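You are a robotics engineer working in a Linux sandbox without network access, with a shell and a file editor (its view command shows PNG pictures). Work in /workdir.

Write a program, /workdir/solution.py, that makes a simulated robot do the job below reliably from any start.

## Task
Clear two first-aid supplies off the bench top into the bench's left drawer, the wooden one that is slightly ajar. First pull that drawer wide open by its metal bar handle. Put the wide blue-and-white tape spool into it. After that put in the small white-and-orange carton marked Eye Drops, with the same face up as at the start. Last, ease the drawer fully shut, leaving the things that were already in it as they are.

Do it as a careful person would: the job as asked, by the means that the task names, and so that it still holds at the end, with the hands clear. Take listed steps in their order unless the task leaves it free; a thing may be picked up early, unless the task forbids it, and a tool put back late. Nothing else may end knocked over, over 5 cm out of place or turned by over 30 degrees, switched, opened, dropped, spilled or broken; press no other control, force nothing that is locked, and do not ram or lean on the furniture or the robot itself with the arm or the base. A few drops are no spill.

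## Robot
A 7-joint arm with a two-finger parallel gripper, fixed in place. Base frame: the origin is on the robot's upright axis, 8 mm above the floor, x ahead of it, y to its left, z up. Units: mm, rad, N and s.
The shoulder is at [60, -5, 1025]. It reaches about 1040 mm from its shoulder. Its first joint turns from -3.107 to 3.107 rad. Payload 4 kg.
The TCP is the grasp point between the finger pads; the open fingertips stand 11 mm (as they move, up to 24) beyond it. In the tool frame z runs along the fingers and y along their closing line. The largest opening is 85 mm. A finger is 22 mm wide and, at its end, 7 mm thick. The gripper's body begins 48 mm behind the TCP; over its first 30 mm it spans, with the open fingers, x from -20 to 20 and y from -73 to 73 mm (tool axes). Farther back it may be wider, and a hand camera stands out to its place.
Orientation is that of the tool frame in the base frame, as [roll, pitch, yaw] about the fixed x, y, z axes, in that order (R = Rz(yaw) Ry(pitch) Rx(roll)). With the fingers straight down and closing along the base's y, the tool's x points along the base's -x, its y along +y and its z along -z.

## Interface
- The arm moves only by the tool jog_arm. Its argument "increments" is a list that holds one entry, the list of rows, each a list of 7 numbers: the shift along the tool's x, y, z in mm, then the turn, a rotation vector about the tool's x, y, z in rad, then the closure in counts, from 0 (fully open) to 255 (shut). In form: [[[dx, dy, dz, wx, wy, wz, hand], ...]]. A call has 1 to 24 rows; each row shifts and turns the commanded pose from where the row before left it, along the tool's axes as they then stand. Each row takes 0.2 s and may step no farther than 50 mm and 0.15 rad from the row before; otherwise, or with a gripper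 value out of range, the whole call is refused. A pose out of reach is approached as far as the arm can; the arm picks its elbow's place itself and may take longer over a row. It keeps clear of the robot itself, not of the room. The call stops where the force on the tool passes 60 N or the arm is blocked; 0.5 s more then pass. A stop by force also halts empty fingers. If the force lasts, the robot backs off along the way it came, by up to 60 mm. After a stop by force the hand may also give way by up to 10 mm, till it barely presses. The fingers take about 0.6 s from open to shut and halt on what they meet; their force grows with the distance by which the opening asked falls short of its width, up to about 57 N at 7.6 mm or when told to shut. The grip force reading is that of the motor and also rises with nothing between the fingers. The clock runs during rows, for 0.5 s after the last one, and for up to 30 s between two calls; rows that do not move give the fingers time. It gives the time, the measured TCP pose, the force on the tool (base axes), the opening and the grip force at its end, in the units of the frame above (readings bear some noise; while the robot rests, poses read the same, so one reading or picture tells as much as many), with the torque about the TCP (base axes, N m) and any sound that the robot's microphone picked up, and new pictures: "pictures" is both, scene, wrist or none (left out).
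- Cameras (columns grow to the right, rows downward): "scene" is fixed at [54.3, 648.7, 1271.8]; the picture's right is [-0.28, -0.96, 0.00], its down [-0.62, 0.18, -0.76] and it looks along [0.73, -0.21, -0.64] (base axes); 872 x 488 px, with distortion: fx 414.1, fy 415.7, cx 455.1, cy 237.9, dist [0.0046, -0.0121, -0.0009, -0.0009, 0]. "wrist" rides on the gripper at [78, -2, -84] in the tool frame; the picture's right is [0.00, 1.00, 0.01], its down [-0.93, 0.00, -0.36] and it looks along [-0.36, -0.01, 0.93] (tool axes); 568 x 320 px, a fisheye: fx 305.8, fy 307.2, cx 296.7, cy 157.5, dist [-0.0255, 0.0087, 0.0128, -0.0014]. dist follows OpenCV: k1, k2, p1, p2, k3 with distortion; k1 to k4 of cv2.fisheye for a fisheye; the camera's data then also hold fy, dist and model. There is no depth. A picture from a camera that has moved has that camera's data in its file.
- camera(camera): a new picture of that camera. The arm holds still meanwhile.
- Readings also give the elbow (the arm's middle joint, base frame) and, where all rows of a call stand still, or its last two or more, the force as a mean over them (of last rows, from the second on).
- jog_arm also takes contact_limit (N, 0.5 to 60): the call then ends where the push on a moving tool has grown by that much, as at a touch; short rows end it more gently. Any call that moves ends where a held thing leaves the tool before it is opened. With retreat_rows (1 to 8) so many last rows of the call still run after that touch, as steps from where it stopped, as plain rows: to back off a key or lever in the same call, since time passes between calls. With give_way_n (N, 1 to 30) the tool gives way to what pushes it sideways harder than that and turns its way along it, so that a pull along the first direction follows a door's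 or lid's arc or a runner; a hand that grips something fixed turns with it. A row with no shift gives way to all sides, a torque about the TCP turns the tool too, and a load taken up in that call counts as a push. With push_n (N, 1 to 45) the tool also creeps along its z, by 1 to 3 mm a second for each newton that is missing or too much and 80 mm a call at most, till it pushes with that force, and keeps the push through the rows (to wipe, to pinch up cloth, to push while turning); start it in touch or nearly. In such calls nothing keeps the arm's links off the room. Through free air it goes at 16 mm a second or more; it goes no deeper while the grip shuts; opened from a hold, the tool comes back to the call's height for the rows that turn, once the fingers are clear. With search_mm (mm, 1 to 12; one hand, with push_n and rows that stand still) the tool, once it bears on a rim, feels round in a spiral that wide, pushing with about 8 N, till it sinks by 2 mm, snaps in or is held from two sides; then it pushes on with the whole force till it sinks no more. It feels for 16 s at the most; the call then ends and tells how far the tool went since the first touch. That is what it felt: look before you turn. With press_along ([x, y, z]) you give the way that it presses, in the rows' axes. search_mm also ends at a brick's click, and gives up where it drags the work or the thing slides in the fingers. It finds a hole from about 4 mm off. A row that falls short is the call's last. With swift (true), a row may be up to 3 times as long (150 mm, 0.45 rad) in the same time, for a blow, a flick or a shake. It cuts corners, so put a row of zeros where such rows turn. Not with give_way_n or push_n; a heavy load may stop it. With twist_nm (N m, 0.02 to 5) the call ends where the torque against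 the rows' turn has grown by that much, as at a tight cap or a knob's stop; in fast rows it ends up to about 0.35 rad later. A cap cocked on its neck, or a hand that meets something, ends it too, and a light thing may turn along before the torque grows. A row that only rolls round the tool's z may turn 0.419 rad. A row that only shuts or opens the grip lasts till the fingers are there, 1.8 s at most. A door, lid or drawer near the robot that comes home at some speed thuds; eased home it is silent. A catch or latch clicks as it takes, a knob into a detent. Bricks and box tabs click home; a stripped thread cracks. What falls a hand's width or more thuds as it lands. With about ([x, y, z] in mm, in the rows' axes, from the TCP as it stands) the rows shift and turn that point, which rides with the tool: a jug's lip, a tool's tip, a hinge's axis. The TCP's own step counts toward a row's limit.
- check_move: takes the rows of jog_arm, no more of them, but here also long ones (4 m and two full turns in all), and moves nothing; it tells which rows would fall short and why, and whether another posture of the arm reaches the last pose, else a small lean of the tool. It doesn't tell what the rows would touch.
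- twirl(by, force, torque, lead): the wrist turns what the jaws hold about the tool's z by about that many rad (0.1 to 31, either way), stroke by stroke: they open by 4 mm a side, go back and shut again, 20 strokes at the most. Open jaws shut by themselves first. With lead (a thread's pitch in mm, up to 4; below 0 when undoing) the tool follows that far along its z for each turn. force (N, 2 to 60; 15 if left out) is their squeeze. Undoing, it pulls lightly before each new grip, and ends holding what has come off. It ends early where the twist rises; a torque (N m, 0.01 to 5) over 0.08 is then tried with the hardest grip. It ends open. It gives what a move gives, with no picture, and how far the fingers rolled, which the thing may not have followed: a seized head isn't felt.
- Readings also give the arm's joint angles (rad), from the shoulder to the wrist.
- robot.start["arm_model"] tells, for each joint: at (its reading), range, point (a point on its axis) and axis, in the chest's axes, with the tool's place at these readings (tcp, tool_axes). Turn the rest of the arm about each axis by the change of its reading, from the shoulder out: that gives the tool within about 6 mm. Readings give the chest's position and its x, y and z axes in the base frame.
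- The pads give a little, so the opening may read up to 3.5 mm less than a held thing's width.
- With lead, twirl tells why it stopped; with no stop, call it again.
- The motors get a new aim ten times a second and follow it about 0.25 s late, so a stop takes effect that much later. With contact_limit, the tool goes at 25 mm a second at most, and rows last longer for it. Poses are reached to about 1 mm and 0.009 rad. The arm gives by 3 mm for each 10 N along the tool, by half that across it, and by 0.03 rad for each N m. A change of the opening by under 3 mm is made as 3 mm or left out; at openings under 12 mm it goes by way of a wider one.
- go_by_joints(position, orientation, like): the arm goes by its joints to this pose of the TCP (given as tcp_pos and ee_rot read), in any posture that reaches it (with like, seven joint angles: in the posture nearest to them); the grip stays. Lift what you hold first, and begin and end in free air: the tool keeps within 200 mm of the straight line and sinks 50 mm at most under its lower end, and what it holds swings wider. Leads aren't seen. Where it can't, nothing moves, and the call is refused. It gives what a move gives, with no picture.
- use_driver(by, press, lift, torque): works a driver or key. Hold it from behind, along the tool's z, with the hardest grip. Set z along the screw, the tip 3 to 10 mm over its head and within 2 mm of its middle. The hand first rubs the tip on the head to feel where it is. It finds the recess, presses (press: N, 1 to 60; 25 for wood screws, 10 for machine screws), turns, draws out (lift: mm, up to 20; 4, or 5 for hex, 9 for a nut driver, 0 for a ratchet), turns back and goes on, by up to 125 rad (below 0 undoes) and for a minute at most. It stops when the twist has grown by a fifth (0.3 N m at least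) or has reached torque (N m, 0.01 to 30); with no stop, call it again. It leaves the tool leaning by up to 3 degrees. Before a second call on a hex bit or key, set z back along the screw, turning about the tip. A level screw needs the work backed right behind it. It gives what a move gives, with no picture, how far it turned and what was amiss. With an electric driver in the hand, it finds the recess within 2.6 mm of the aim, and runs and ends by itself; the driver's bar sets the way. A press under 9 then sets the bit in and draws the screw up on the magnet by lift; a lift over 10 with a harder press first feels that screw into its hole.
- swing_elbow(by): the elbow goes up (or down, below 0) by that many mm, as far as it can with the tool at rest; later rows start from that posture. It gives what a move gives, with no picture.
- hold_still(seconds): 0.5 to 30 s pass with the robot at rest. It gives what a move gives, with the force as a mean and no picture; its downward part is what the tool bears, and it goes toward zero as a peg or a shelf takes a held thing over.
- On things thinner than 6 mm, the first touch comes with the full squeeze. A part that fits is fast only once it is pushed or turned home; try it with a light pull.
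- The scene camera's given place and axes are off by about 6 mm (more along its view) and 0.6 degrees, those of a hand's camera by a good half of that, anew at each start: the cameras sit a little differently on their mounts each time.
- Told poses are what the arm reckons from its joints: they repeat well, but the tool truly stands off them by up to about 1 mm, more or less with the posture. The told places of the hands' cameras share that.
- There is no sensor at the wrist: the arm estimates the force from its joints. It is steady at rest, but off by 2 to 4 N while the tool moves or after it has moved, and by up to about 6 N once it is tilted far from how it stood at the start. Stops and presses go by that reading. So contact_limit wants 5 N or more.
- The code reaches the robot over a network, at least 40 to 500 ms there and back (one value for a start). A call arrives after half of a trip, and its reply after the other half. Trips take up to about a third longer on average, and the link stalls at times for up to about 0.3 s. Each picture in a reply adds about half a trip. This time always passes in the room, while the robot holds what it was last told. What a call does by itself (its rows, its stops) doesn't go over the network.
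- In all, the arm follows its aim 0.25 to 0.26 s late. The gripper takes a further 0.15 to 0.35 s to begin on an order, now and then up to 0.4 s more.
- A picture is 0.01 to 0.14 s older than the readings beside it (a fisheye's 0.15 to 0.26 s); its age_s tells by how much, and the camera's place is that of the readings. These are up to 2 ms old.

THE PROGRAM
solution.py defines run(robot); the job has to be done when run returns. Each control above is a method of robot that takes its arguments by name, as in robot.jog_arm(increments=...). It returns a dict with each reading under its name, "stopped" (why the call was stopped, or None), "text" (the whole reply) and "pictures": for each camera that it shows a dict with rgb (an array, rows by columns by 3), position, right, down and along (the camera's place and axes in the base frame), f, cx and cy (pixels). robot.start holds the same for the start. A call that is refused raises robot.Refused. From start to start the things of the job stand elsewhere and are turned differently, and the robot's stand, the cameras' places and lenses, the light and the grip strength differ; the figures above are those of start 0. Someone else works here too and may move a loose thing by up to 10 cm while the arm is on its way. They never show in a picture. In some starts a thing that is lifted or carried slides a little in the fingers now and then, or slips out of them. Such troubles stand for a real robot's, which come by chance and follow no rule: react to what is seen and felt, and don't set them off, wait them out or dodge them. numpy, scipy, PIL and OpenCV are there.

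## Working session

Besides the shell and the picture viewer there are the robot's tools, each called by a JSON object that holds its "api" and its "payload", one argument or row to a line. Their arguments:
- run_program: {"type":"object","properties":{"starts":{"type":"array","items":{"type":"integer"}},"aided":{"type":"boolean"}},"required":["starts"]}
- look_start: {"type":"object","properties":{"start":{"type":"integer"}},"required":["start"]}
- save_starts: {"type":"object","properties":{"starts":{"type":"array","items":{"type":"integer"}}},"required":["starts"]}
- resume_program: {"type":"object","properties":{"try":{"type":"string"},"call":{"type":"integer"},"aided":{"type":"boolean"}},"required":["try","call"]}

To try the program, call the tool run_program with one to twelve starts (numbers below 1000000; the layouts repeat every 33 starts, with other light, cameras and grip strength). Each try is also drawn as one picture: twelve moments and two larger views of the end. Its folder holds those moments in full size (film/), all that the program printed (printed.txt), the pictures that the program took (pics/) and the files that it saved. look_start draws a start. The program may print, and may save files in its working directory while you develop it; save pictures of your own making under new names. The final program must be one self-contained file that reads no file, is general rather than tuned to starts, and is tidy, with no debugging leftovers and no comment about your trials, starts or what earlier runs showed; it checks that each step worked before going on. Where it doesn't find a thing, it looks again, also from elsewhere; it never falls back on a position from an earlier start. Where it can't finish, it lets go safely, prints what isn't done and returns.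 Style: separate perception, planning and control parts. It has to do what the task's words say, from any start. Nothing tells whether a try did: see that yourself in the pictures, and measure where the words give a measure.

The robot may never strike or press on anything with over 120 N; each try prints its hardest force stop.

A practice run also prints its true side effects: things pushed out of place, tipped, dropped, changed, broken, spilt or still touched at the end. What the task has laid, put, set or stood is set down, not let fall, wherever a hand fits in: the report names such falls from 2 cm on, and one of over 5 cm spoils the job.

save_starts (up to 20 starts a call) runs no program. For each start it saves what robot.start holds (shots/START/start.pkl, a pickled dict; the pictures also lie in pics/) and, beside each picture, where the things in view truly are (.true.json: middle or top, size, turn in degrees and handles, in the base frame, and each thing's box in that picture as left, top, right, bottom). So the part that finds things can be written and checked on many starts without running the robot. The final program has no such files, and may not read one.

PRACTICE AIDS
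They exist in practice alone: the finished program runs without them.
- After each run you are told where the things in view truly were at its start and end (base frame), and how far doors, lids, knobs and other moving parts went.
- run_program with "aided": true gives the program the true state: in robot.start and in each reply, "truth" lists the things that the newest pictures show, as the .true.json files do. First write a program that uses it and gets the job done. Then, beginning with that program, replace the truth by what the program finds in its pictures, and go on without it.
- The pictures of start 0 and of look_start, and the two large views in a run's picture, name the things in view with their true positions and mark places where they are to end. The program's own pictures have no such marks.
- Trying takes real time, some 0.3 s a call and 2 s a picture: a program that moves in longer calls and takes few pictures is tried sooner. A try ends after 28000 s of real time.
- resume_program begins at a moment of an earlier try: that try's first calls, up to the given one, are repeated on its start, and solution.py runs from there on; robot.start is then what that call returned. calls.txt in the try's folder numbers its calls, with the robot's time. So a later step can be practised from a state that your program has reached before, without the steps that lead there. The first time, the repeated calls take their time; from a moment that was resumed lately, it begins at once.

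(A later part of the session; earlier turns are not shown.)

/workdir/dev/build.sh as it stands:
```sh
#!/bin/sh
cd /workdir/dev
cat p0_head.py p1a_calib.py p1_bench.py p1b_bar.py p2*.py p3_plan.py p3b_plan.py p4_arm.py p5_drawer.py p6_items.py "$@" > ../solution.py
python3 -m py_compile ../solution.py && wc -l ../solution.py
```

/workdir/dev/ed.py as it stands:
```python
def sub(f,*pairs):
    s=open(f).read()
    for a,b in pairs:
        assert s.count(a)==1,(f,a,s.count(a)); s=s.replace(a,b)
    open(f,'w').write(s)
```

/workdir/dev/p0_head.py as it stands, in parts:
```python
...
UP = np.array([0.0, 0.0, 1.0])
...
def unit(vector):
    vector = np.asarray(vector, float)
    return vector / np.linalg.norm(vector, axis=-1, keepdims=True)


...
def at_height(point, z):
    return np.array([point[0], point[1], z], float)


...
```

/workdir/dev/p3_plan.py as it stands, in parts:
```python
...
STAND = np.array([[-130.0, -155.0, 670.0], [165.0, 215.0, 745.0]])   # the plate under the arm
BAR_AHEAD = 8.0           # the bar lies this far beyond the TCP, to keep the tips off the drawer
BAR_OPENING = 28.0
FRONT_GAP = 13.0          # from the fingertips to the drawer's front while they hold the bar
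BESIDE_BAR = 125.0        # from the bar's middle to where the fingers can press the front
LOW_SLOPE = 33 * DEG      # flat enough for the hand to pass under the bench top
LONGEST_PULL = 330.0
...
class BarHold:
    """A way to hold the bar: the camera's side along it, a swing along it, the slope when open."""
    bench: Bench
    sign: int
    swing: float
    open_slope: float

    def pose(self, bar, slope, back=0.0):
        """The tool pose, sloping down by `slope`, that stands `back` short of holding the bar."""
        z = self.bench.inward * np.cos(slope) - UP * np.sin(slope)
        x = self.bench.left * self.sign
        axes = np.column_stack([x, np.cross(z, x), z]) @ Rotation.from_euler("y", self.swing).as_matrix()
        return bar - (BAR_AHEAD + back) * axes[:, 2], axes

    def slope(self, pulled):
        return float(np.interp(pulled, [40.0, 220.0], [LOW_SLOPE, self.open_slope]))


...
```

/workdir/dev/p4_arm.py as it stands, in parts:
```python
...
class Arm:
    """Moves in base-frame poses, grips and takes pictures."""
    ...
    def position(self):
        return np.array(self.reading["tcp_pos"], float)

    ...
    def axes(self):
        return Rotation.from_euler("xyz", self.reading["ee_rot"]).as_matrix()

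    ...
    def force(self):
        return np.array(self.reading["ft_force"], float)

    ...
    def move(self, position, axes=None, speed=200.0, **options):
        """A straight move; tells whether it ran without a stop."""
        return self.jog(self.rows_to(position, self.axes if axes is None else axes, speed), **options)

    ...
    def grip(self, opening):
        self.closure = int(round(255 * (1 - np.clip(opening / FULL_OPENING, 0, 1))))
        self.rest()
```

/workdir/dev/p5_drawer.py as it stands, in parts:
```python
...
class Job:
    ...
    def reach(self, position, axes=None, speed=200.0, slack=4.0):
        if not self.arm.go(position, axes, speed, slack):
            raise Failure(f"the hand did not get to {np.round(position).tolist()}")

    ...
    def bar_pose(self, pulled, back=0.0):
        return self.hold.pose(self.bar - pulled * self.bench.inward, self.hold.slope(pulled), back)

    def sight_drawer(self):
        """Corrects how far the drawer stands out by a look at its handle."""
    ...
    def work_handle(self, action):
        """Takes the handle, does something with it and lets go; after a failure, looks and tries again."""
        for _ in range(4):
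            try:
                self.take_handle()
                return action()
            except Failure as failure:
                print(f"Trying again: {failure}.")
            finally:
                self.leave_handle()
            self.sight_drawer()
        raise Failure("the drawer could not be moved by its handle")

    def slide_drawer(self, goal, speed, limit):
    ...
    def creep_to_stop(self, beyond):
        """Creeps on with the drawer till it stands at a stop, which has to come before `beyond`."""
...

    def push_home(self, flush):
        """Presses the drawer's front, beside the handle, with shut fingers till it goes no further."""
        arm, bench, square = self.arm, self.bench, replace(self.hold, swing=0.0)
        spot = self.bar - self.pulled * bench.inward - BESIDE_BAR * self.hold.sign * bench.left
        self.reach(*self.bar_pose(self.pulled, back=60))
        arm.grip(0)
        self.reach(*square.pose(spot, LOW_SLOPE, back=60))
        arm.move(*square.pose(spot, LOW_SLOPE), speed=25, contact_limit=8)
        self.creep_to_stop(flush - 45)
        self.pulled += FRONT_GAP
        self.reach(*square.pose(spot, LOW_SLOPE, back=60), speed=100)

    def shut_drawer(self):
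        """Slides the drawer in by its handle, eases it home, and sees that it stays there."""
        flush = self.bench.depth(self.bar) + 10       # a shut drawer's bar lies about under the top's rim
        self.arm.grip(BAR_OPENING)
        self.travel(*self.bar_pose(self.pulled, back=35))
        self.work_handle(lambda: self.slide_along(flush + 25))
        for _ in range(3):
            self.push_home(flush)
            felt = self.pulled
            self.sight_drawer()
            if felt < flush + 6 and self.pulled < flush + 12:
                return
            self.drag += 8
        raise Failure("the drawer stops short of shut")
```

```bash
cd /workdir/runs && ls -d 031* && ls 031_start30 031_start30/film && cat 031_start30/printed.txt; for d in 031*; do echo $d; sed -n '/>> push_home/,$p' $d/trace.txt | cut -c1-200 | grep -v '>>\|<<' | head -24; done
```

```text
031_start23
031_start28
031_start3
031_start30
031_start31
031_start32
031_start30:
calls.txt
film
film.png
log.pkl
pics
printed.txt
solution.py
state.pkl
trace.txt

031_start30/film:
00_0s.png
01_12s.png
02_39s.png
03_61s.png
04_86s.png
05_104s.png
06_135s.png
07_163s.png
08_204s.png
09_239s.png
10_298s.png
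11_345s.png
The spool and the carton are in the drawer, and it is shut.
031_start23
    jog 1  t 350.1 [206.5, 587.0, 651.6] F [-0.6, -4.4, -2.0] w 28.3 0.1 q [ 0.3  1.7 -0.9  1.6 -1.1  0.2  1. ]  
    jog 1  t 351.4 [206.6, 586.8, 651.2] F [-1.2, -4.4, -1.7] w 0.0 49.3 q [ 0.3  1.7 -0.9  1.6 -1.1  0.2  1. ]  
    jog 5  t 354.2 [46.8, 590.2, 656.6] F [-0.5, -2.8, -1.9] w 0.0 49.2 q [ 0.7  2.2 -1.4  2.   0.  -1.4  0.2]  
    jog 13 {'contact_limit': 8} t 357.5 [50.1, 640.4, 623.7] F [-2.1, -3.1, 0.1] w 0.0 49.5 q [ 0.9  1.9 -1.1  1.8 -0.  -1.2 -0.2]  
    jog 23 {'contact_limit': 18.8} t 362.8 [51.5, 668.0, 623.1] F [-0.7, -8.0, -1.3] w 0.0 49.3 q [ 0.9  1.9 -1.1  1.7 -0.1 -1.2 -0.2]  
    jog 23 {'contact_limit': 14.0} t 366.8 [52.5, 681.6, 622.2] F [-1.4, -3.5, -1.1] w 0.0 49.5 q [ 0.9  1.9 -1.1  1.7 -0.1 -1.1 -0.2] stopped in row 17: TOUCH 
    jog 23 {'contact_limit': 18.4} t 369.0 [52.2, 682.0, 622.4] F [-1.4, -4.1, -1.5] w 0.0 50.3 q [ 0.9  1.9 -1.1  1.7 -0.1 -1.1 -0.2] stopped in row 7: TOUCH 
    jog 5  t 370.7 [48.1, 591.0, 659.1] F [-0.4, -2.4, -1.7] w 0.0 49.4 q [ 0.9  1.9 -1.1  2.  -0.1 -1.4 -0.2]  
SHUT -1.8932068880298374
    jog 5  t 373.1 [224.8, 584.2, 669.9] F [-1.7, -4.2, -1.7] w 0.0 49.2 q [ 0.2  1.7 -1.   1.6  0.1  0.1 -0.2]  
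    jog 1  t 375.0 [225.8, 584.0, 670.1] F [-1.4, -5.0, -2.0] w 85.3 0.0 q [ 0.2  1.7 -1.   1.6  0.1  0.1 -0.2]  
    jog 1  t 376.0 [241.0, 591.6, 666.0] F [-1.8, -5.3, -1.4] w 85.3 0.0 q [ 0.2  1.7 -1.1  1.6  0.1  0.2 -0.2]  
    jog 1  t 376.9 [241.3, 591.2, 665.8] F [-1.6, -5.6, -1.5] w 85.3 0.0 q [ 0.2  1.7 -1.1  1.6  0.1  0.2 -0.2]  
   pic 49 sight_bar wrist
SHUT 7.285754459235413
031_start28
    jog 1  t 365.6 [680.7, 152.4, 697.2] F [-1.7, -0.3, -1.9] w 27.9 0.1 q [ 1.   1.4  0.7  1.5  0.8  0.5 -0.7]  
    jog 1  t 367.8 [679.9, 154.0, 697.3] F [-1.6, -0.8, -1.5] w 0.0 20.7 q [ 1.   1.4  0.7  1.5  0.8  0.5 -0.7]  
    jog 4  t 369.3 [600.8, 56.5, 696.5] F [0.4, 0.3, -0.4] w 0.0 21.0 q [ 1.3  1.6  1.   1.9  0.8 -0.1 -1. ]  
    jog 12 {'contact_limit': 8} t 372.5 [639.2, 23.9, 664.4] F [0.3, -1.3, -0.8] w 0.0 21.4 q [ 1.1  1.6  1.   1.8  0.8 -0.1 -1. ]  
    jog 23 {'contact_limit': 25.7} t 377.9 [659.3, 7.8, 662.7] F [-10.5, 5.8, 2.3] w 0.0 20.7 q [ 1.1  1.7  1.1  1.8  0.8 -0.1 -1. ]  
    jog 23 {'contact_limit': 13.9} t 381.9 [670.9, -1.5, 662.5] F [-0.6, -0.1, -1.0] w 0.0 21.4 q [ 1.1  1.7  1.1  1.8  0.8 -0.1 -0.9] stopped in row 16: TOUCH 
    jog 23 {'contact_limit': 25.3} t 384.5 [671.1, -1.7, 662.0] F [-0.5, 0.9, -0.2] w 0.0 20.9 q [ 1.1  1.7  1.1  1.8  0.8 -0.1 -0.9] stopped in row 9: TOUCH 
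    jog 5  t 386.3 [601.7, 55.8, 699.0] F [0.8, -1.4, -1.3] w 0.0 20.5 q [ 1.2  1.5  1.   1.9  0.8 -0.  -0.9]  
SHUT -2.978412593393756
    jog 4  t 388.0 [675.7, 157.0, 718.7] F [1.0, 0.1, -1.2] w 0.0 20.9 q [ 1.1  1.3  0.7  1.5  0.8  0.5 -0.7]  
    jog 1  t 389.8 [675.5, 156.5, 718.5] F [1.0, 0.0, -1.3] w 84.8 0.1 q [ 1.1  1.3  0.7  1.5  0.8  0.5 -0.7]  
    jog 1  t 390.8 [673.5, 155.1, 718.7] F [0.7, -0.4, -0.9] w 84.8 0.1 q [ 1.1  1.3  0.7  1.5  0.8  0.4 -0.7]  
    jog 1  t 391.7 [673.5, 154.9, 718.5] F [0.7, -0.4, -1.0] w 84.8 0.1 q [ 1.1  1.3  0.7  1.5  0.8  0.4 -0.7]  
   pic 49 sight_bar wrist
SHUT 7.464349032719525
031_start3
    jog 1  t 387.1 [357.2, 518.8, 602.3] F [0.6, 1.0, -1.4] w 28.3 0.0 q [ 0.1  1.7 -0.8  1.5 -0.7  0.3  0.8]  
    jog 1  t 388.3 [357.7, 518.8, 602.2] F [0.3, 1.3, -2.2] w 0.0 35.6 q [ 0.1  1.7 -0.8  1.5 -0.7  0.3  0.8]  
    jog 4  t 390.5 [209.4, 525.5, 604.7] F [0.1, -0.6, -0.7] w 0.0 35.4 q [ 0.1  2.2 -1.1  2.   0.  -0.9  0.4]  
    jog 12 {'contact_limit': 8} t 393.6 [213.3, 574.8, 571.1] F [0.7, 1.2, -0.3] w 0.0 36.0 q [ 0.4  2.  -1.   1.8  0.2 -0.9 -0. ]  
    jog 23 {'contact_limit': 18.8} t 398.8 [214.3, 603.7, 569.9] F [0.4, -6.0, 2.1] w 0.0 34.8 q [ 0.5  1.9 -1.   1.8  0.2 -0.8 -0.1]  
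    jog 23 {'contact_limit': 12.8} t 401.3 [214.6, 610.6, 569.9] F [-0.4, -2.3, -1.5] w 0.0 35.4 q [ 0.5  1.9 -1.   1.7  0.2 -0.8 -0.1] stopped in row 9: TOUCH 
    jog 23 {'contact_limit': 16.5} t 403.3 [214.5, 610.9, 569.4] F [-0.5, -0.7, -1.6] w 0.0 35.5 q [ 0.5  2.  -1.   1.7  0.2 -0.8 -0.1] stopped in row 7: TOUCH 
    jog 5  t 405.0 [209.9, 524.9, 605.5] F [-0.4, 0.8, -2.6] w 0.0 35.3 q [ 0.3  1.9 -0.9  2.   0.2 -1.  -0.1]  
SHUT 2.1798193149516294
    jog 5  t 407.2 [370.8, 510.8, 622.0] F [0.0, 0.4, -1.2] w 0.0 35.6 q [-0.   1.8 -1.   1.5  0.3  0.3 -0.1]  
    jog 1  t 408.6 [370.6, 510.8, 622.1] F [0.0, 0.3, -1.3] w 84.7 0.0 q [-0.   1.8 -1.   1.5  0.3  0.3 -0.1]  
    jog 1  t 409.4 [364.7, 509.2, 624.1] F [0.1, 0.7, -1.6] w 85.1 0.1 q [-0.   1.8 -1.   1.5  0.3  0.2 -0.1]  
    jog 1  t 410.2 [364.9, 508.9, 623.6] F [0.2, 0.1, -1.8] w 85.1 0.0 q [-0.   1.8 -1.   1.5  0.3  0.2 -0.1]  
   pic 59 sight_bar wrist
SHUT 8.836727409976074
031_start30
    jog 1  t 320.6 [180.6, 590.1, 577.8] F [-0.2, -0.3, -2.5] w 28.1 0.0 q [ 1.7  1.5 -0.1  1.4  1.7  1.  -1.2]  
    jog 1  t 321.9 [180.7, 590.2, 577.8] F [-0.2, -0.1, -2.6] w 0.0 48.0 q [ 1.7  1.5 -0.1  1.4  1.7  1.  -1.2]  
    jog 4  t 323.3 [264.9, 482.2, 577.6] F [-0.3, 0.1, -1.2] w 0.0 48.1 q [ 1.6  1.5  0.   1.9  2.4  1.2 -1.9]  
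    jog 12 {'contact_limit': 8} t 326.4 [304.8, 513.6, 544.5] F [-1.3, 0.2, -0.5] w 0.0 47.8 q [ 1.5  1.6  0.1  1.8  2.4  1.1 -1.8]  
    jog 23 {'contact_limit': 19.2} t 331.6 [327.0, 531.8, 543.4] F [-6.5, -4.1, 1.4] w 0.0 47.6 q [ 1.5  1.6  0.1  1.7  2.4  1.  -1.8]  
    jog 23 {'contact_limit': 12.4} t 334.4 [330.9, 534.5, 543.0] F [-1.5, -2.2, -1.3] w 0.0 47.5 q [ 1.5  1.6  0.1  1.7  2.4  1.  -1.8] stopped in row 10: TOUCH 
    jog 23 {'contact_limit': 17.5} t 336.9 [330.9, 535.0, 542.5] F [-1.6, -0.6, -0.9] w 0.0 48.0 q [ 1.5  1.6  0.1  1.7  2.4  1.  -1.8] stopped in row 9: TOUCH 
    jog 5  t 338.5 [266.0, 482.4, 579.6] F [-0.4, 0.4, -1.3] w 0.0 47.7 q [ 1.6  1.5  0.   1.9  2.4  1.2 -1.9]  
SHUT 2.95896857318143
    jog 4  t 340.8 [167.1, 587.8, 598.8] F [-0.4, -0.9, -1.1] w 0.0 48.0 q [ 1.8  1.5 -0.1  1.5  1.7  1.1 -1.2]  
    jog 1  t 343.2 [166.9, 588.3, 599.1] F [-0.8, -1.2, -0.9] w 85.1 0.1 q [ 1.8  1.5 -0.1  1.5  1.7  1.1 -1.2]  
    jog 1  t 344.0 [158.7, 603.8, 597.2] F [-0.4, -0.4, -0.4] w 85.1 0.1 q [ 1.8  1.5 -0.1  1.4  1.7  1.1 -1.1]  
    jog 1  t 344.9 [158.3, 603.8, 596.9] F [-0.7, -0.4, -0.9] w 85.1 0.0 q [ 1.8  1.5 -0.1  1.4  1.7  1.1 -1.1]  
   pic 49 sight_bar wrist
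SHUT 7.887324993878664
031_start31
    jog 2  t 442.5 [705.9, 188.5, 653.0] F [0.5, -2.3, -4.0] w 28.1 0.1 q [ 1.   1.5  0.6  1.2  0.7  0.6 -0.6]  
    jog 1  t 444.2 [705.9, 188.3, 654.6] F [0.6, -2.3, -4.6] w 28.1 0.0 q [ 1.   1.5  0.6  1.2  0.7  0.6 -0.6]  
    jog 1  t 445.1 [704.0, 187.2, 642.4] F [0.4, -2.3, -4.9] w 28.1 0.2 q [ 1.   1.5  0.6  1.2  0.7  0.6 -0.6]  
    jog 1  t 446.5 [703.9, 186.9, 642.2] F [0.6, -2.3, -4.8] w 0.0 58.9 q [ 1.   1.5  0.6  1.2  0.7  0.6 -0.6]  
    jog 4  t 448.0 [620.3, 94.1, 644.0] F [0.9, -1.7, -5.1] w 0.0 58.9 q [ 1.2  1.6  0.8  1.7  0.7  0.2 -0.9]  
    jog 13 {'contact_limit': 8} t 451.4 [658.1, 60.5, 610.2] F [-0.5, -2.0, -4.5] w 0.0 59.2 q [ 1.1  1.6  0.8  1.6  0.7  0.2 -0.9]  
    jog 23 {'contact_limit': 40.9} t 456.7 [672.1, 48.3, 609.4] F [-21.6, 8.7, 1.5] w 0.0 59.6 q [ 1.   1.6  0.9  1.6  0.7  0.2 -0.9]  
    jog 23 {'contact_limit': 19.0} t 462.0 [693.0, 29.3, 609.5] F [-30.5, 12.0, 1.1] w 0.0 59.4 q [ 1.   1.6  0.9  1.5  0.7  0.1 -0.9]  
    jog 23 {'contact_limit': 10.1} t 464.2 [694.6, 28.5, 609.2] F [-1.9, -3.1, -4.8] w 0.0 58.9 q [ 1.   1.7  0.9  1.5  0.7  0.2 -0.9] stopped in row 7: TOUCH 
    jog 23 {'contact_limit': 40.9} t 468.3 [696.0, 28.9, 608.0] F [-1.6, -1.5, -4.3] w 0.0 59.4 q [ 1.   1.7  0.9  1.5  0.7  0.2 -0.9] stopped in row 17: TOUCH 
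    jog 6  t 470.4 [619.3, 92.6, 645.0] F [1.4, -2.4, -6.2] w 0.0 59.1 q [ 1.2  1.5  0.8  1.7  0.7  0.2 -0.9]  
SHUT 1.9642684912038249
    jog 4  t 472.1 [705.8, 185.1, 664.2] F [-0.1, -2.7, -5.4] w 0.0 59.1 q [ 1.   1.5  0.6  1.2  0.6  0.6 -0.6]  
    jog 1  t 473.8 [705.7, 185.3, 664.5] F [0.0, -3.1, -5.4] w 85.3 0.1 q [ 1.   1.5  0.6  1.2  0.6  0.6 -0.6]  
    jog 1  t 474.8 [721.5, 202.0, 664.8] F [-0.7, -3.4, -5.3] w 85.3 0.1 q [ 0.9  1.5  0.6  1.1  0.6  0.7 -0.5]  
    jog 1  t 475.7 [721.4, 202.2, 664.8] F [-0.3, -3.8, -5.0] w 85.3 0.1 q [ 0.9  1.5  0.6  1.1  0.6  0.7 -0.5]  
   pic 58 sight_bar wrist
SHUT 10.26782112829919
031_start32
    jog 1  t 332.9 [682.6, 13.5, 593.4] F [-1.4, 0.8, -2.0] w 27.5 0.0 q [ 1.   1.7  0.9  1.5  0.5  0.1 -0.7]  
    jog 1  t 334.6 [682.5, 12.8, 594.2] F [-0.8, 0.8, -2.7] w 0.0 26.6 q [ 1.   1.7  0.9  1.5  0.5  0.1 -0.7]  
    jog 4  t 336.1 [596.9, -76.6, 594.0] F [-1.9, 1.3, -1.7] w 0.0 26.9 q [ 1.1  1.9  1.1  1.9  0.5 -0.3 -0.9]  
    jog 13 {'contact_limit': 8} t 339.3 [632.7, -113.4, 559.7] F [-2.1, 1.6, -1.1] w 0.0 26.7 q [ 1.   2.   1.1  1.7  0.4 -0.3 -0.9]  
    jog 23 {'contact_limit': 11.3} t 344.5 [655.7, -134.9, 558.7] F [-2.8, 1.4, -0.6] w 0.0 26.7 q [ 0.9  2.   1.1  1.7  0.4 -0.3 -0.9]  
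    jog 23 {'contact_limit': 10.9} t 346.6 [657.9, -137.1, 558.3] F [-4.9, 3.5, -1.0] w 0.0 26.5 q [ 0.9  2.   1.2  1.7  0.4 -0.3 -0.9] stopped in row 7: TOUCH 
    jog 23 {'contact_limit': 8.0} t 347.9 [657.6, -137.1, 558.6] F [-2.3, 2.4, -2.8] w 0.0 26.5 q [ 0.9  2.   1.2  1.7  0.4 -0.3 -0.9] stopped in row 4: TOUCH 
    jog 5  t 349.6 [597.0, -77.3, 594.0] F [-0.9, 1.8, -1.6] w 0.0 26.4 q [ 1.1  1.9  1.1  1.9  0.4 -0.3 -0.9]  
SHUT 2.5241678589312926
    jog 4  t 351.0 [674.7, 20.7, 615.8] F [-1.5, -0.6, -1.9] w 0.0 26.5 q [ 1.   1.7  0.9  1.6  0.6  0.1 -0.7]  
    jog 1  t 352.6 [674.5, 20.8, 615.6] F [0.2, 1.6, -1.5] w 85.3 0.0 q [ 1.   1.7  0.9  1.6  0.6  0.1 -0.8]  
    jog 1  t 353.5 [685.5, 33.7, 615.2] F [-2.6, 0.8, -1.8] w 85.3 0.0 q [ 1.   1.6  0.9  1.5  0.6  0.2 -0.7]  
    jog 1  t 354.3 [686.3, 34.1, 615.2] F [-2.4, 0.3, -1.8] w 85.3 0.1 q [ 1.   1.6  0.9  1.5  0.6  0.2 -0.7]  
   pic 49 sight_bar wrist
SHUT 8.834634198060456
```

```bash
cd /workdir/runs && tail -14 031_start30/calls.txt | cut -c1-150; tail -14 031_start23/calls.txt | cut -c1-150; cd ../dev; python3 -c "
import pickle,numpy as np
L=pickle.load(open('/workdir/runs/031_start30/log.pkl','rb'))
for t in L[-1]['truth']: print(t)
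print(pickle.load(open('/workdir/runs/031_start30/state.pkl','rb')))
from PIL import Image
Image.fromarray(np.asarray(L[-1]['pic']['rgb']).astype('uint8')).resize((1136,640)).save('/workdir/pics/b.png')
"
```

```text
229 319.6 s jog_arm
230 320.6 s jog_arm
231 321.9 s jog_arm
232 323.3 s jog_arm
233 326.4 s jog_arm
234 331.6 s jog_arm
235 334.4 s jog_arm
236 336.9 s jog_arm
237 338.5 s jog_arm
238 340.8 s jog_arm
239 343.2 s jog_arm
240 344.0 s jog_arm
241 344.9 s jog_arm
242 345.0 s camera
232 349.2 s jog_arm
233 350.1 s jog_arm
234 351.4 s jog_arm
235 354.2 s jog_arm
236 357.5 s jog_arm
237 362.8 s jog_arm
238 366.8 s jog_arm
239 369.0 s jog_arm
240 370.7 s jog_arm
241 373.1 s jog_arm
242 375.0 s jog_arm
243 376.0 s jog_arm
244 376.9 s jog_arm
245 377.1 s camera
{'name': 'left bench drawer', 'centre': [402.0, 745.0, 519.0], 'handles': [[248.0, 624.0, 541.0]], 'moves': 'slides', 'axis': [-0.79, -0.62, 0.0], 'now': 7.3, 'shut_open': [0.0, 309.0]}
{'name': 'tape spool', 'centre': [325.0, 867.0, 505.0], 'size': [35.0, 35.0, 22.0], 'yaw': 110.0, 'tilt': 0, 'foot_top_z': [494.0, 516.0]}
{'name': 'eye drop carton', 'centre': [462.0, 697.0, 507.0], 'size': [50.0, 28.0, 25.0], 'yaw': 113.0, 'tilt': 0, 'foot_top_z': [494.0, 519.0]}
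{'pulled': 272.2622312694773, 'bench': (np.float64(0.6675611200052023), np.float64(597.7683302589811), np.float64(632.9001499328131)), 'bar': array([221.76303352, 607.59862982, 541.01471699]), 'shift': array([ 1.5 , -1.5 , -1.25])}
```

View /workdir/pics/b.png

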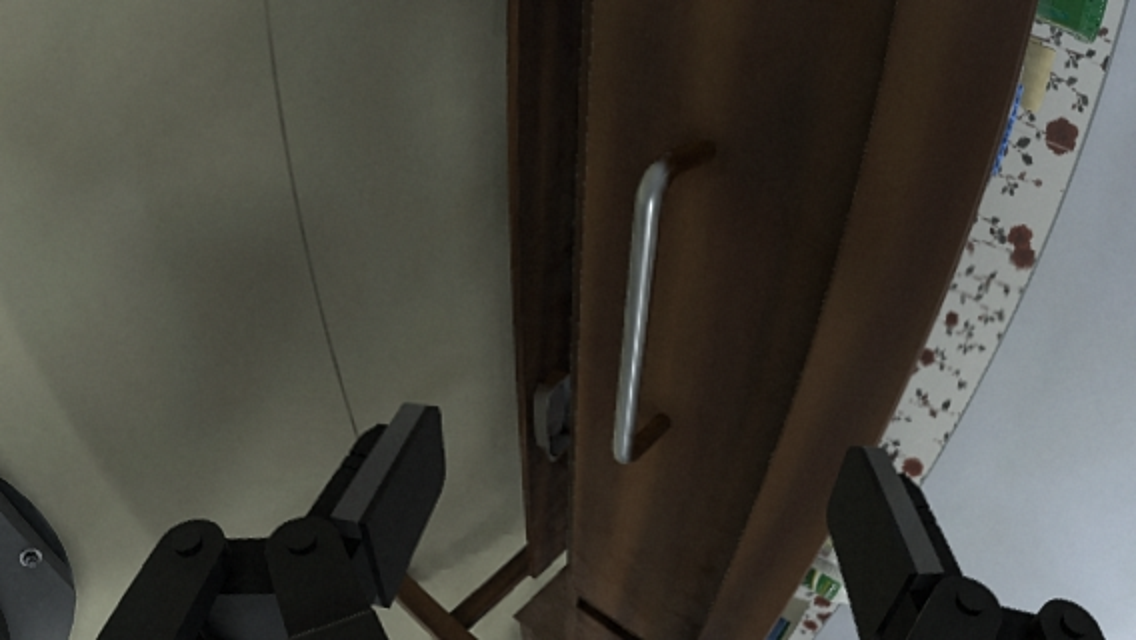

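```bash
cd /workdir/dev && cat > x_push.py <<'EOF'


def run(robot):
    np.set_printoptions(suppress=True,precision=1)
    A=Arm(robot); A.closure=255
    z=A.axes[:,2]; inward=unit(at_height(z,0)); R=A.axes
    def now(tag):
        r=robot.camera(camera='scene'); t=[t for t in r['truth'] if 'left bench' in t['name']]
        if not t:
            r=robot.camera(camera='wrist'); t=[t for t in r['truth'] if 'left bench' in t['name']]
        print(tag,'%.1f'%(A.position@inward),A.position[2],A.force,t and (t[0]['now'],np.dot(t[0]['handles'][0],inward)),'thud' in A.reading['text'],(A.reading['stopped'] or '')[:40])
    now('start')
    for k in range(12):
        free=A.move(A.position+5*inward,speed=7,contact_limit=15); now('step')
    A.move(A.position+20*inward,speed=7,contact_limit=45); now('hard')
    A.move(A.position-10*z,speed=30); now('back10')
    A.move(A.position-50*z,speed=100); now('back60')
EOF
./build.sh x_push.py
```

```text
1586 ../solution.py
```

{"api": "resume_program", "payload": {
  "try": "031_start30",
  "call": 233,
  "aided": true
}}

```text
start 30: the program ran to its end; ended at 355 s after 32 calls; force stops 0; side effects: none; picture: runs/032_start30/film.png
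truly, at the start (base frame, mm): left bench drawer middle [378.0, 726.0, 519.0], slid to 37.5 (shut 0.0, open 309.0); tape spool middle [479.0, 640.0, 644.0], turned 37.0 degrees; eye drop carton middle [410.0, 628.0, 646.0], turned 35.0 degrees
truly, at the end (base frame, mm): left bench drawer middle [404.0, 747.0, 519.0], slid to 3.7 (shut 0.0, open 309.0)
truly, parts that move: left bench drawer slides from 0 (shut) to 309 (open) mm: 37.5 at the start, 3.7 to 309.3 on the way, 3.7 at the end; right bench drawer slides from 0 (shut) to 309 (open) mm: 0 at the start, 0 to 0 on the way, 0 at the end
start 557.0 544.9 [-1.1  0.9 -0.8] (25.4, np.float64(562.031724687774)) False 
step 561.2 544.5 [-1.2  0.3 -1.4] (25.4, np.float64(562.031724687774)) False 
step 566.2 545.2 [-2.  -0.1 -1.4] (25.4, np.float64(562.031724687774)) False 
step 571.0 545.0 [-1.2 -0.1 -1.9] (25.4, np.float64(562.031724687774)) False 
step 573.1 544.7 [-5.2 -2.6  0.3] (25.4, np.float64(562.031724687774)) False 
step 577.1 544.7 [-6.5 -4.3 -0.7] (21.6, np.float64(566.2442861880613)) False 
step 582.2 544.8 [-6.5 -3.6 -0.2] (16.5, np.float64(571.2429924476581)) False 
step 586.6 544.7 [-6.7 -3.6  0.5] (12.0, np.float64(575.6236562998018)) False 
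step 589.3 544.7 [-9.3 -7.   1. ] (9.2, np.float64(578.4320306333268)) False 
step 590.0 544.5 [-14.8 -12.6   3.3] (8.5, np.float64(579.8362178000892)) False 
step 590.6 544.2 [-21.  -17.7   4.2] (7.9, np.float64(579.8362178000892)) False 
step 591.3 544.0 [-26.6 -22.8   6.8] (7.1, np.float64(580.6223625593987)) False 
step 592.5 542.3 [-0.6 -0.3 -1. ] (4.7, np.float64(583.4307368929235)) False stopped in row 4: the force on the tool 
hard 594.3 541.2 [-22.9 -20.8   6. ] (3.8, np.float64(583.4307368929235)) False 
back10 593.5 541.0 [-10.   -7.1  -9.3] (3.7, np.float64(584.8349240596859)) False 
back60 561.9 577.8 [ 0.6  0.1 -2.1] (3.7, np.float64(584.8349240596859)) False
```

```bash
cd /workdir/dev && cat > x_push.py <<'EOF'


def run(robot):
    np.set_printoptions(suppress=True,precision=1)
    A=Arm(robot); A.closure=255
    z=A.axes[:,2]; inward=unit(at_height(z,0)); R=A.axes; P=A.position; x=R[:,0]
    def now():
        r=robot.camera(camera='scene'); t=[t for t in r['truth'] if 'left bench' in t['name']]
        return t[0]['now'],np.array(t[0]['handles'][0])
    def reopen():
        A.move(A.position-60*z,R); n,h=now(); A.grip(28); A.move(h-60*z,R); A.move(h-8*z,R,speed=40); A.grip(0)
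        A.move(A.position-(22-n)*inward,speed=25); A.grip(28); A.move(A.position-60*z,R); A.grip(0)
    for name,off in (('up20',20*UP),('up35',35*UP),('cam side',250*x),('mid up 40',125*x+40*UP),('on bar',125*x+10*UP-30*inward)):
        A.move(A.position-30*z,R); A.move(P+off-70*z,R); A.move(P+off,R,speed=40); out=[]
        A.move(A.position+14*inward,speed=20,contact_limit=15)
        for k in range(12):
            free=A.move(A.position+5*inward,speed=7,contact_limit=15); f=-A.force@inward
            out.append('%.0f:%.1f/%.0fN%s'%(A.position@inward,now()[0],f,'T'*('thud' in A.reading['text'])))
            if f>24 or not free: break
        print(name,A.position[2],*out); reopen()
EOF
./build.sh x_push.py
```

```text
1589 ../solution.py
```

{"api": "resume_program", "payload": {
  "try": "031_start30",
  "call": 233,
  "aided": true
}}

```text
start 30: the program ran to its end; ended at 482 s after 135 calls; force stops 0; side effects: none; picture: runs/033_start30/film.png
truly, at the start (base frame, mm): left bench drawer middle [378.0, 726.0, 519.0], slid to 37.5 (shut 0.0, open 309.0); tape spool middle [479.0, 640.0, 644.0], turned 37.0 degrees; eye drop carton middle [410.0, 628.0, 646.0], turned 35.0 degrees
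truly, at the end (base frame, mm): left bench drawer middle [393.0, 738.0, 519.0], slid to 18.1 (shut 0.0, open 309.0)
truly, parts that move: left bench drawer slides from 0 (shut) to 309 (open) mm: 37.5 at the start, -0 to 37.5 on the way, 18.1 at the end
up20 562.8 573:25.4/7N 577:22.0/8N 582:16.7/9N 584:15.0/15N 584:14.7/22N 584:14.2/30N
up35 579.4 576:18.0/1N 581:17.9/4N 583:15.2/9N 583:15.1/17N 583:15.0/26N
cam side 543.0 575:19.5/2N 579:19.5/4N 582:17.1/9N 587:12.3/9N 590:9.2/11N 591:8.2/17N 591:7.3/25N
mid up 40 583.0 577:16.7/2N 581:16.7/3N 582:16.7/8N 583:15.4/13N 583:15.3/21N 584:15.2/29N
on bar 554.5 545:17.5/1N 547:17.0/8N 551:12.7/8N 555:8.2/8N 560:3.3/9N 564:-0.0/12N 564:-0.0/20N 564:-0.0/27N
```

```bash
cd /workdir/dev && python3 - <<'EOF'
from ed import sub
sub('p3_plan.py',
("""BAR_AHEAD = 8.0           # the bar lies this far beyond the TCP, to keep the tips off the drawer
BAR_OPENING = 28.0
FRONT_GAP = 13.0          # from the fingertips to the drawer's front while they hold the bar
BESIDE_BAR = 125.0        # from the bar's middle to where the fingers can press the front
""","""BAR_IN_PADS = 8.0         # a held bar lies this far beyond the TCP, to keep the tips off the drawer
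BAR_AT_TIPS = 29.5        # and this far when the shut fingers press on it
BAR_OPENING = 28.0
"""),
("""    open_slope: float

""","""    open_slope: float
    ahead: float = BAR_IN_PADS

"""),
("(BAR_AHEAD + back) * axes","(self.ahead + back) * axes"))
s=open('p5_drawer.py').read()
a=s.index("    def push_home"); b=s.index("    def shut_drawer")
s=s[:a]+'''    def push_home(self, flush):
        """Presses on the bar with the tips of the shut fingers till the drawer goes no further."""
        self.hold = replace(self.hold, ahead=BAR_AT_TIPS)
        self.pulled += 30
        self.reach(*self.bar_pose(self.pulled), speed=100, slack=2.0)
        self.arm.grip(0)
        self.creep_to_stop(flush - 25)

'''+s[b:]
s=s.replace("BAR_AHEAD","self.hold.ahead")
open('p5_drawer.py','w').write(s)
sub('p5_drawer.py',("""            felt = self.pulled
            self.sight_drawer()
            if felt < flush + 6 and self.pulled < flush + 12:
""","""            self.sight_drawer()
            if self.pulled < flush + 5:
"""))
EOF
grep -n "BAR_AHEAD\|FRONT_GAP\|BESIDE" p*.py; ./build.sh hooks.py
```

```text
1630 ../solution.py
```

{"api": "run_program", "payload": {
  "starts": [33,34,35,36,37,38,39,40],
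  "aided": true
}}

```text
start 33: the program ran to its end; ended at 369 s after 273 calls; force stops 0; side effects: none; picture: runs/034_start33/film.png
truly, at the start (base frame, mm): left bench drawer middle [784.0, 359.0, 591.0], slid to 37.5 (shut 0.0, open 309.0); tape spool middle [717.0, 484.0, 734.0], turned -112.0 degrees; eye drop carton middle [781.0, 95.0, 736.0], turned -146.0 degrees
truly, at the end (base frame, mm): left bench drawer middle [822.0, 358.0, 591.0], slid to 0.0 (shut 0.0, open 309.0)
truly, parts that move: left bench drawer slides from 0 (shut) to 309 (open) mm: 37.5 at the start, -0 to 309.5 on the way, 0 at the end; right bench drawer slides from 0 (shut) to 309 (open) mm: 0 at the start, 0 to 0 on the way, 0 at the end
Trying again: the carton is no longer where it was seen.
The spool and the carton are in the drawer, and it is shut.

start 34: the program ran to its end; ended at 433 s after 305 calls; force stops 0; side effects: none; picture: runs/034_start34/film.png
truly, at the start (base frame, mm): left bench drawer middle [884.0, 3.0, 524.0], slid to 37.3 (shut 0.0, open 308.0); tape spool middle [859.0, -252.0, 650.0], turned 55.0 degrees; eye drop carton middle [733.0, -101.0, 651.0], turned -24.0 degrees
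truly, at the end (base frame, mm): left bench drawer middle [912.0, -21.0, 524.0], slid to 0.0 (shut 0.0, open 308.0)
truly, parts that move: left bench drawer slides from 0 (shut) to 308 (open) mm: 37.3 at the start, 0 to 307.8 on the way, 0 at the end; right bench drawer slides from 0 (shut) to 308 (open) mm: 0 at the start, 0 to 0 on the way, 0 at the end
The spool and the carton are in the drawer, and it is shut.

start 35: the program ran to its end; ended at 327 s after 242 calls; force stops 0; side effects: none; picture: runs/034_start35/film.png
truly, at the start (base frame, mm): left bench drawer middle [866.0, -305.0, 617.0], slid to 42.6 (shut 0.0, open 351.0); tape spool middle [685.0, -298.0, 764.0], turned 102.0 degrees; eye drop carton middle [594.0, -491.0, 767.0], turned 41.0 degrees
truly, at the end (base frame, mm): left bench drawer middle [897.0, -334.0, 617.0], slid to -0.0 (shut 0.0, open 351.0)
truly, parts that move: left bench drawer slides from 0 (shut) to 351 (open) mm: 42.6 at the start, -0 to 351.4 on the way, -0 at the end; right bench drawer slides from 0 (shut) to 351 (open) mm: 0 at the start, 0 to 0 on the way, 0 at the end
The spool and the carton are in the drawer, and it is shut.

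start 36: the program ran to its end; ended at 47 s after 38 calls; force stops 0; side effects: none; picture: runs/034_start36/film.png
truly, at the start (base frame, mm): left bench drawer middle [345.0, 759.0, 544.0], slid to 38.0 (shut 0.0, open 313.0); tape spool middle [323.0, 806.0, 674.0], turned 143.0 degrees; eye drop carton middle [484.0, 727.0, 675.0], turned -18.0 degrees
truly, at the end (base frame, mm): left bench drawer middle [345.0, 759.0, 544.0], slid to 38.0 (shut 0.0, open 313.0); tape spool middle [323.0, 806.0, 674.0], turned 143.0 degrees; eye drop carton middle [484.0, 727.0, 675.0], turned -18.0 degrees
truly, parts that move: left bench drawer slides from 0 (shut) to 313 (open) mm: 38 at the start, 38 to 38 on the way, 38 at the end
Stopped: the drawer's handle was not found. Not done: opening the drawer, putting in the tape spool, putting in the eye drop carton, shutting the drawer.

start 37: the program ran to its end; ended at 412 s after 252 calls; force stops 0; side effects: none; picture: runs/034_start37/film.png
truly, at the start (base frame, mm): left bench drawer middle [786.0, 336.0, 572.0], slid to 37.7 (shut 0.0, open 311.0); tape spool middle [693.0, 100.0, 711.0], turned -154.0 degrees; eye drop carton middle [779.0, 88.0, 712.0], turned -157.0 degrees
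truly, at the end (base frame, mm): left bench drawer middle [824.0, 338.0, 572.0], slid to -0.0 (shut 0.0, open 311.0)
truly, parts that move: left bench drawer slides from 0 (shut) to 311 (open) mm: 37.7 at the start, -0 to 310.7 on the way, -0 at the end; right bench drawer slides from 0 (shut) to 311 (open) mm: 0 at the start, 0 to 0 on the way, 0 at the end
The spool and the carton are in the drawer, and it is shut.

start 38: the program ran to its end; ended at 539 s after 334 calls; force stops 0; side effects: none; picture: runs/034_start38/film.png
truly, at the start (base frame, mm): left bench drawer middle [850.0, -89.0, 530.0], slid to 37.8 (shut 0.0, open 312.0); tape spool middle [932.0, 39.0, 659.0], turned -71.0 degrees; eye drop carton middle [893.0, -172.0, 662.0], turned 108.0 degrees
truly, at the end (base frame, mm): left bench drawer middle [875.0, -61.0, 530.0], slid to 0.0 (shut 0.0, open 312.0)
truly, parts that move: left bench drawer slides from 0 (shut) to 312 (open) mm: 37.8 at the start, -0 to 312.2 on the way, 0 at the end
Trying again: the carton is no longer where it was seen.
The spool and the carton are in the drawer, and it is shut.

start 39: the program ran to its end; ended at 391 s after 280 calls; force stops 0; side effects: none; picture: runs/034_start39/film.png
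truly, at the start (base frame, mm): left bench drawer middle [684.0, 461.0, 609.0], slid to 38.7 (shut 0.0, open 319.0); tape spool middle [566.0, 214.0, 757.0], turned -126.0 degrees; eye drop carton middle [712.0, 380.0, 759.0], turned -115.0 degrees
truly, at the end (base frame, mm): left bench drawer middle [723.0, 462.0, 609.0], slid to -0.0 (shut 0.0, open 319.0)
truly, parts that move: left bench drawer slides from 0 (shut) to 319 (open) mm: 38.7 at the start, -0 to 319.2 on the way, -0 at the end; right bench drawer slides from 0 (shut) to 319 (open) mm: 0 at the start, 0 to 0 on the way, 0 at the end
Trying again: the carton is no longer where it was seen.
The spool and the carton are in the drawer, and it is shut.

start 40: the program ran to its end; ended at 398 s after 276 calls; force stops 0; side effects: none; picture: runs/034_start40/film.png
truly, at the start (base frame, mm): left bench drawer middle [414.0, -650.0, 604.0], slid to 42.2 (shut 0.0, open 348.0); tape spool middle [425.0, -764.0, 748.0], turned 141.0 degrees; eye drop carton middle [362.0, -732.0, 750.0], turned 9.0 degrees
truly, at the end (base frame, mm): left bench drawer middle [416.0, -693.0, 604.0], slid to 0.0 (shut 0.0, open 348.0)
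truly, parts that move: left bench drawer slides from 0 (shut) to 348 (open) mm: 42.2 at the start, -0 to 348.1 on the way, 0 at the end
Trying again: the carton is no longer where it was seen.
The spool and the carton are in the drawer, and it is shut.
```

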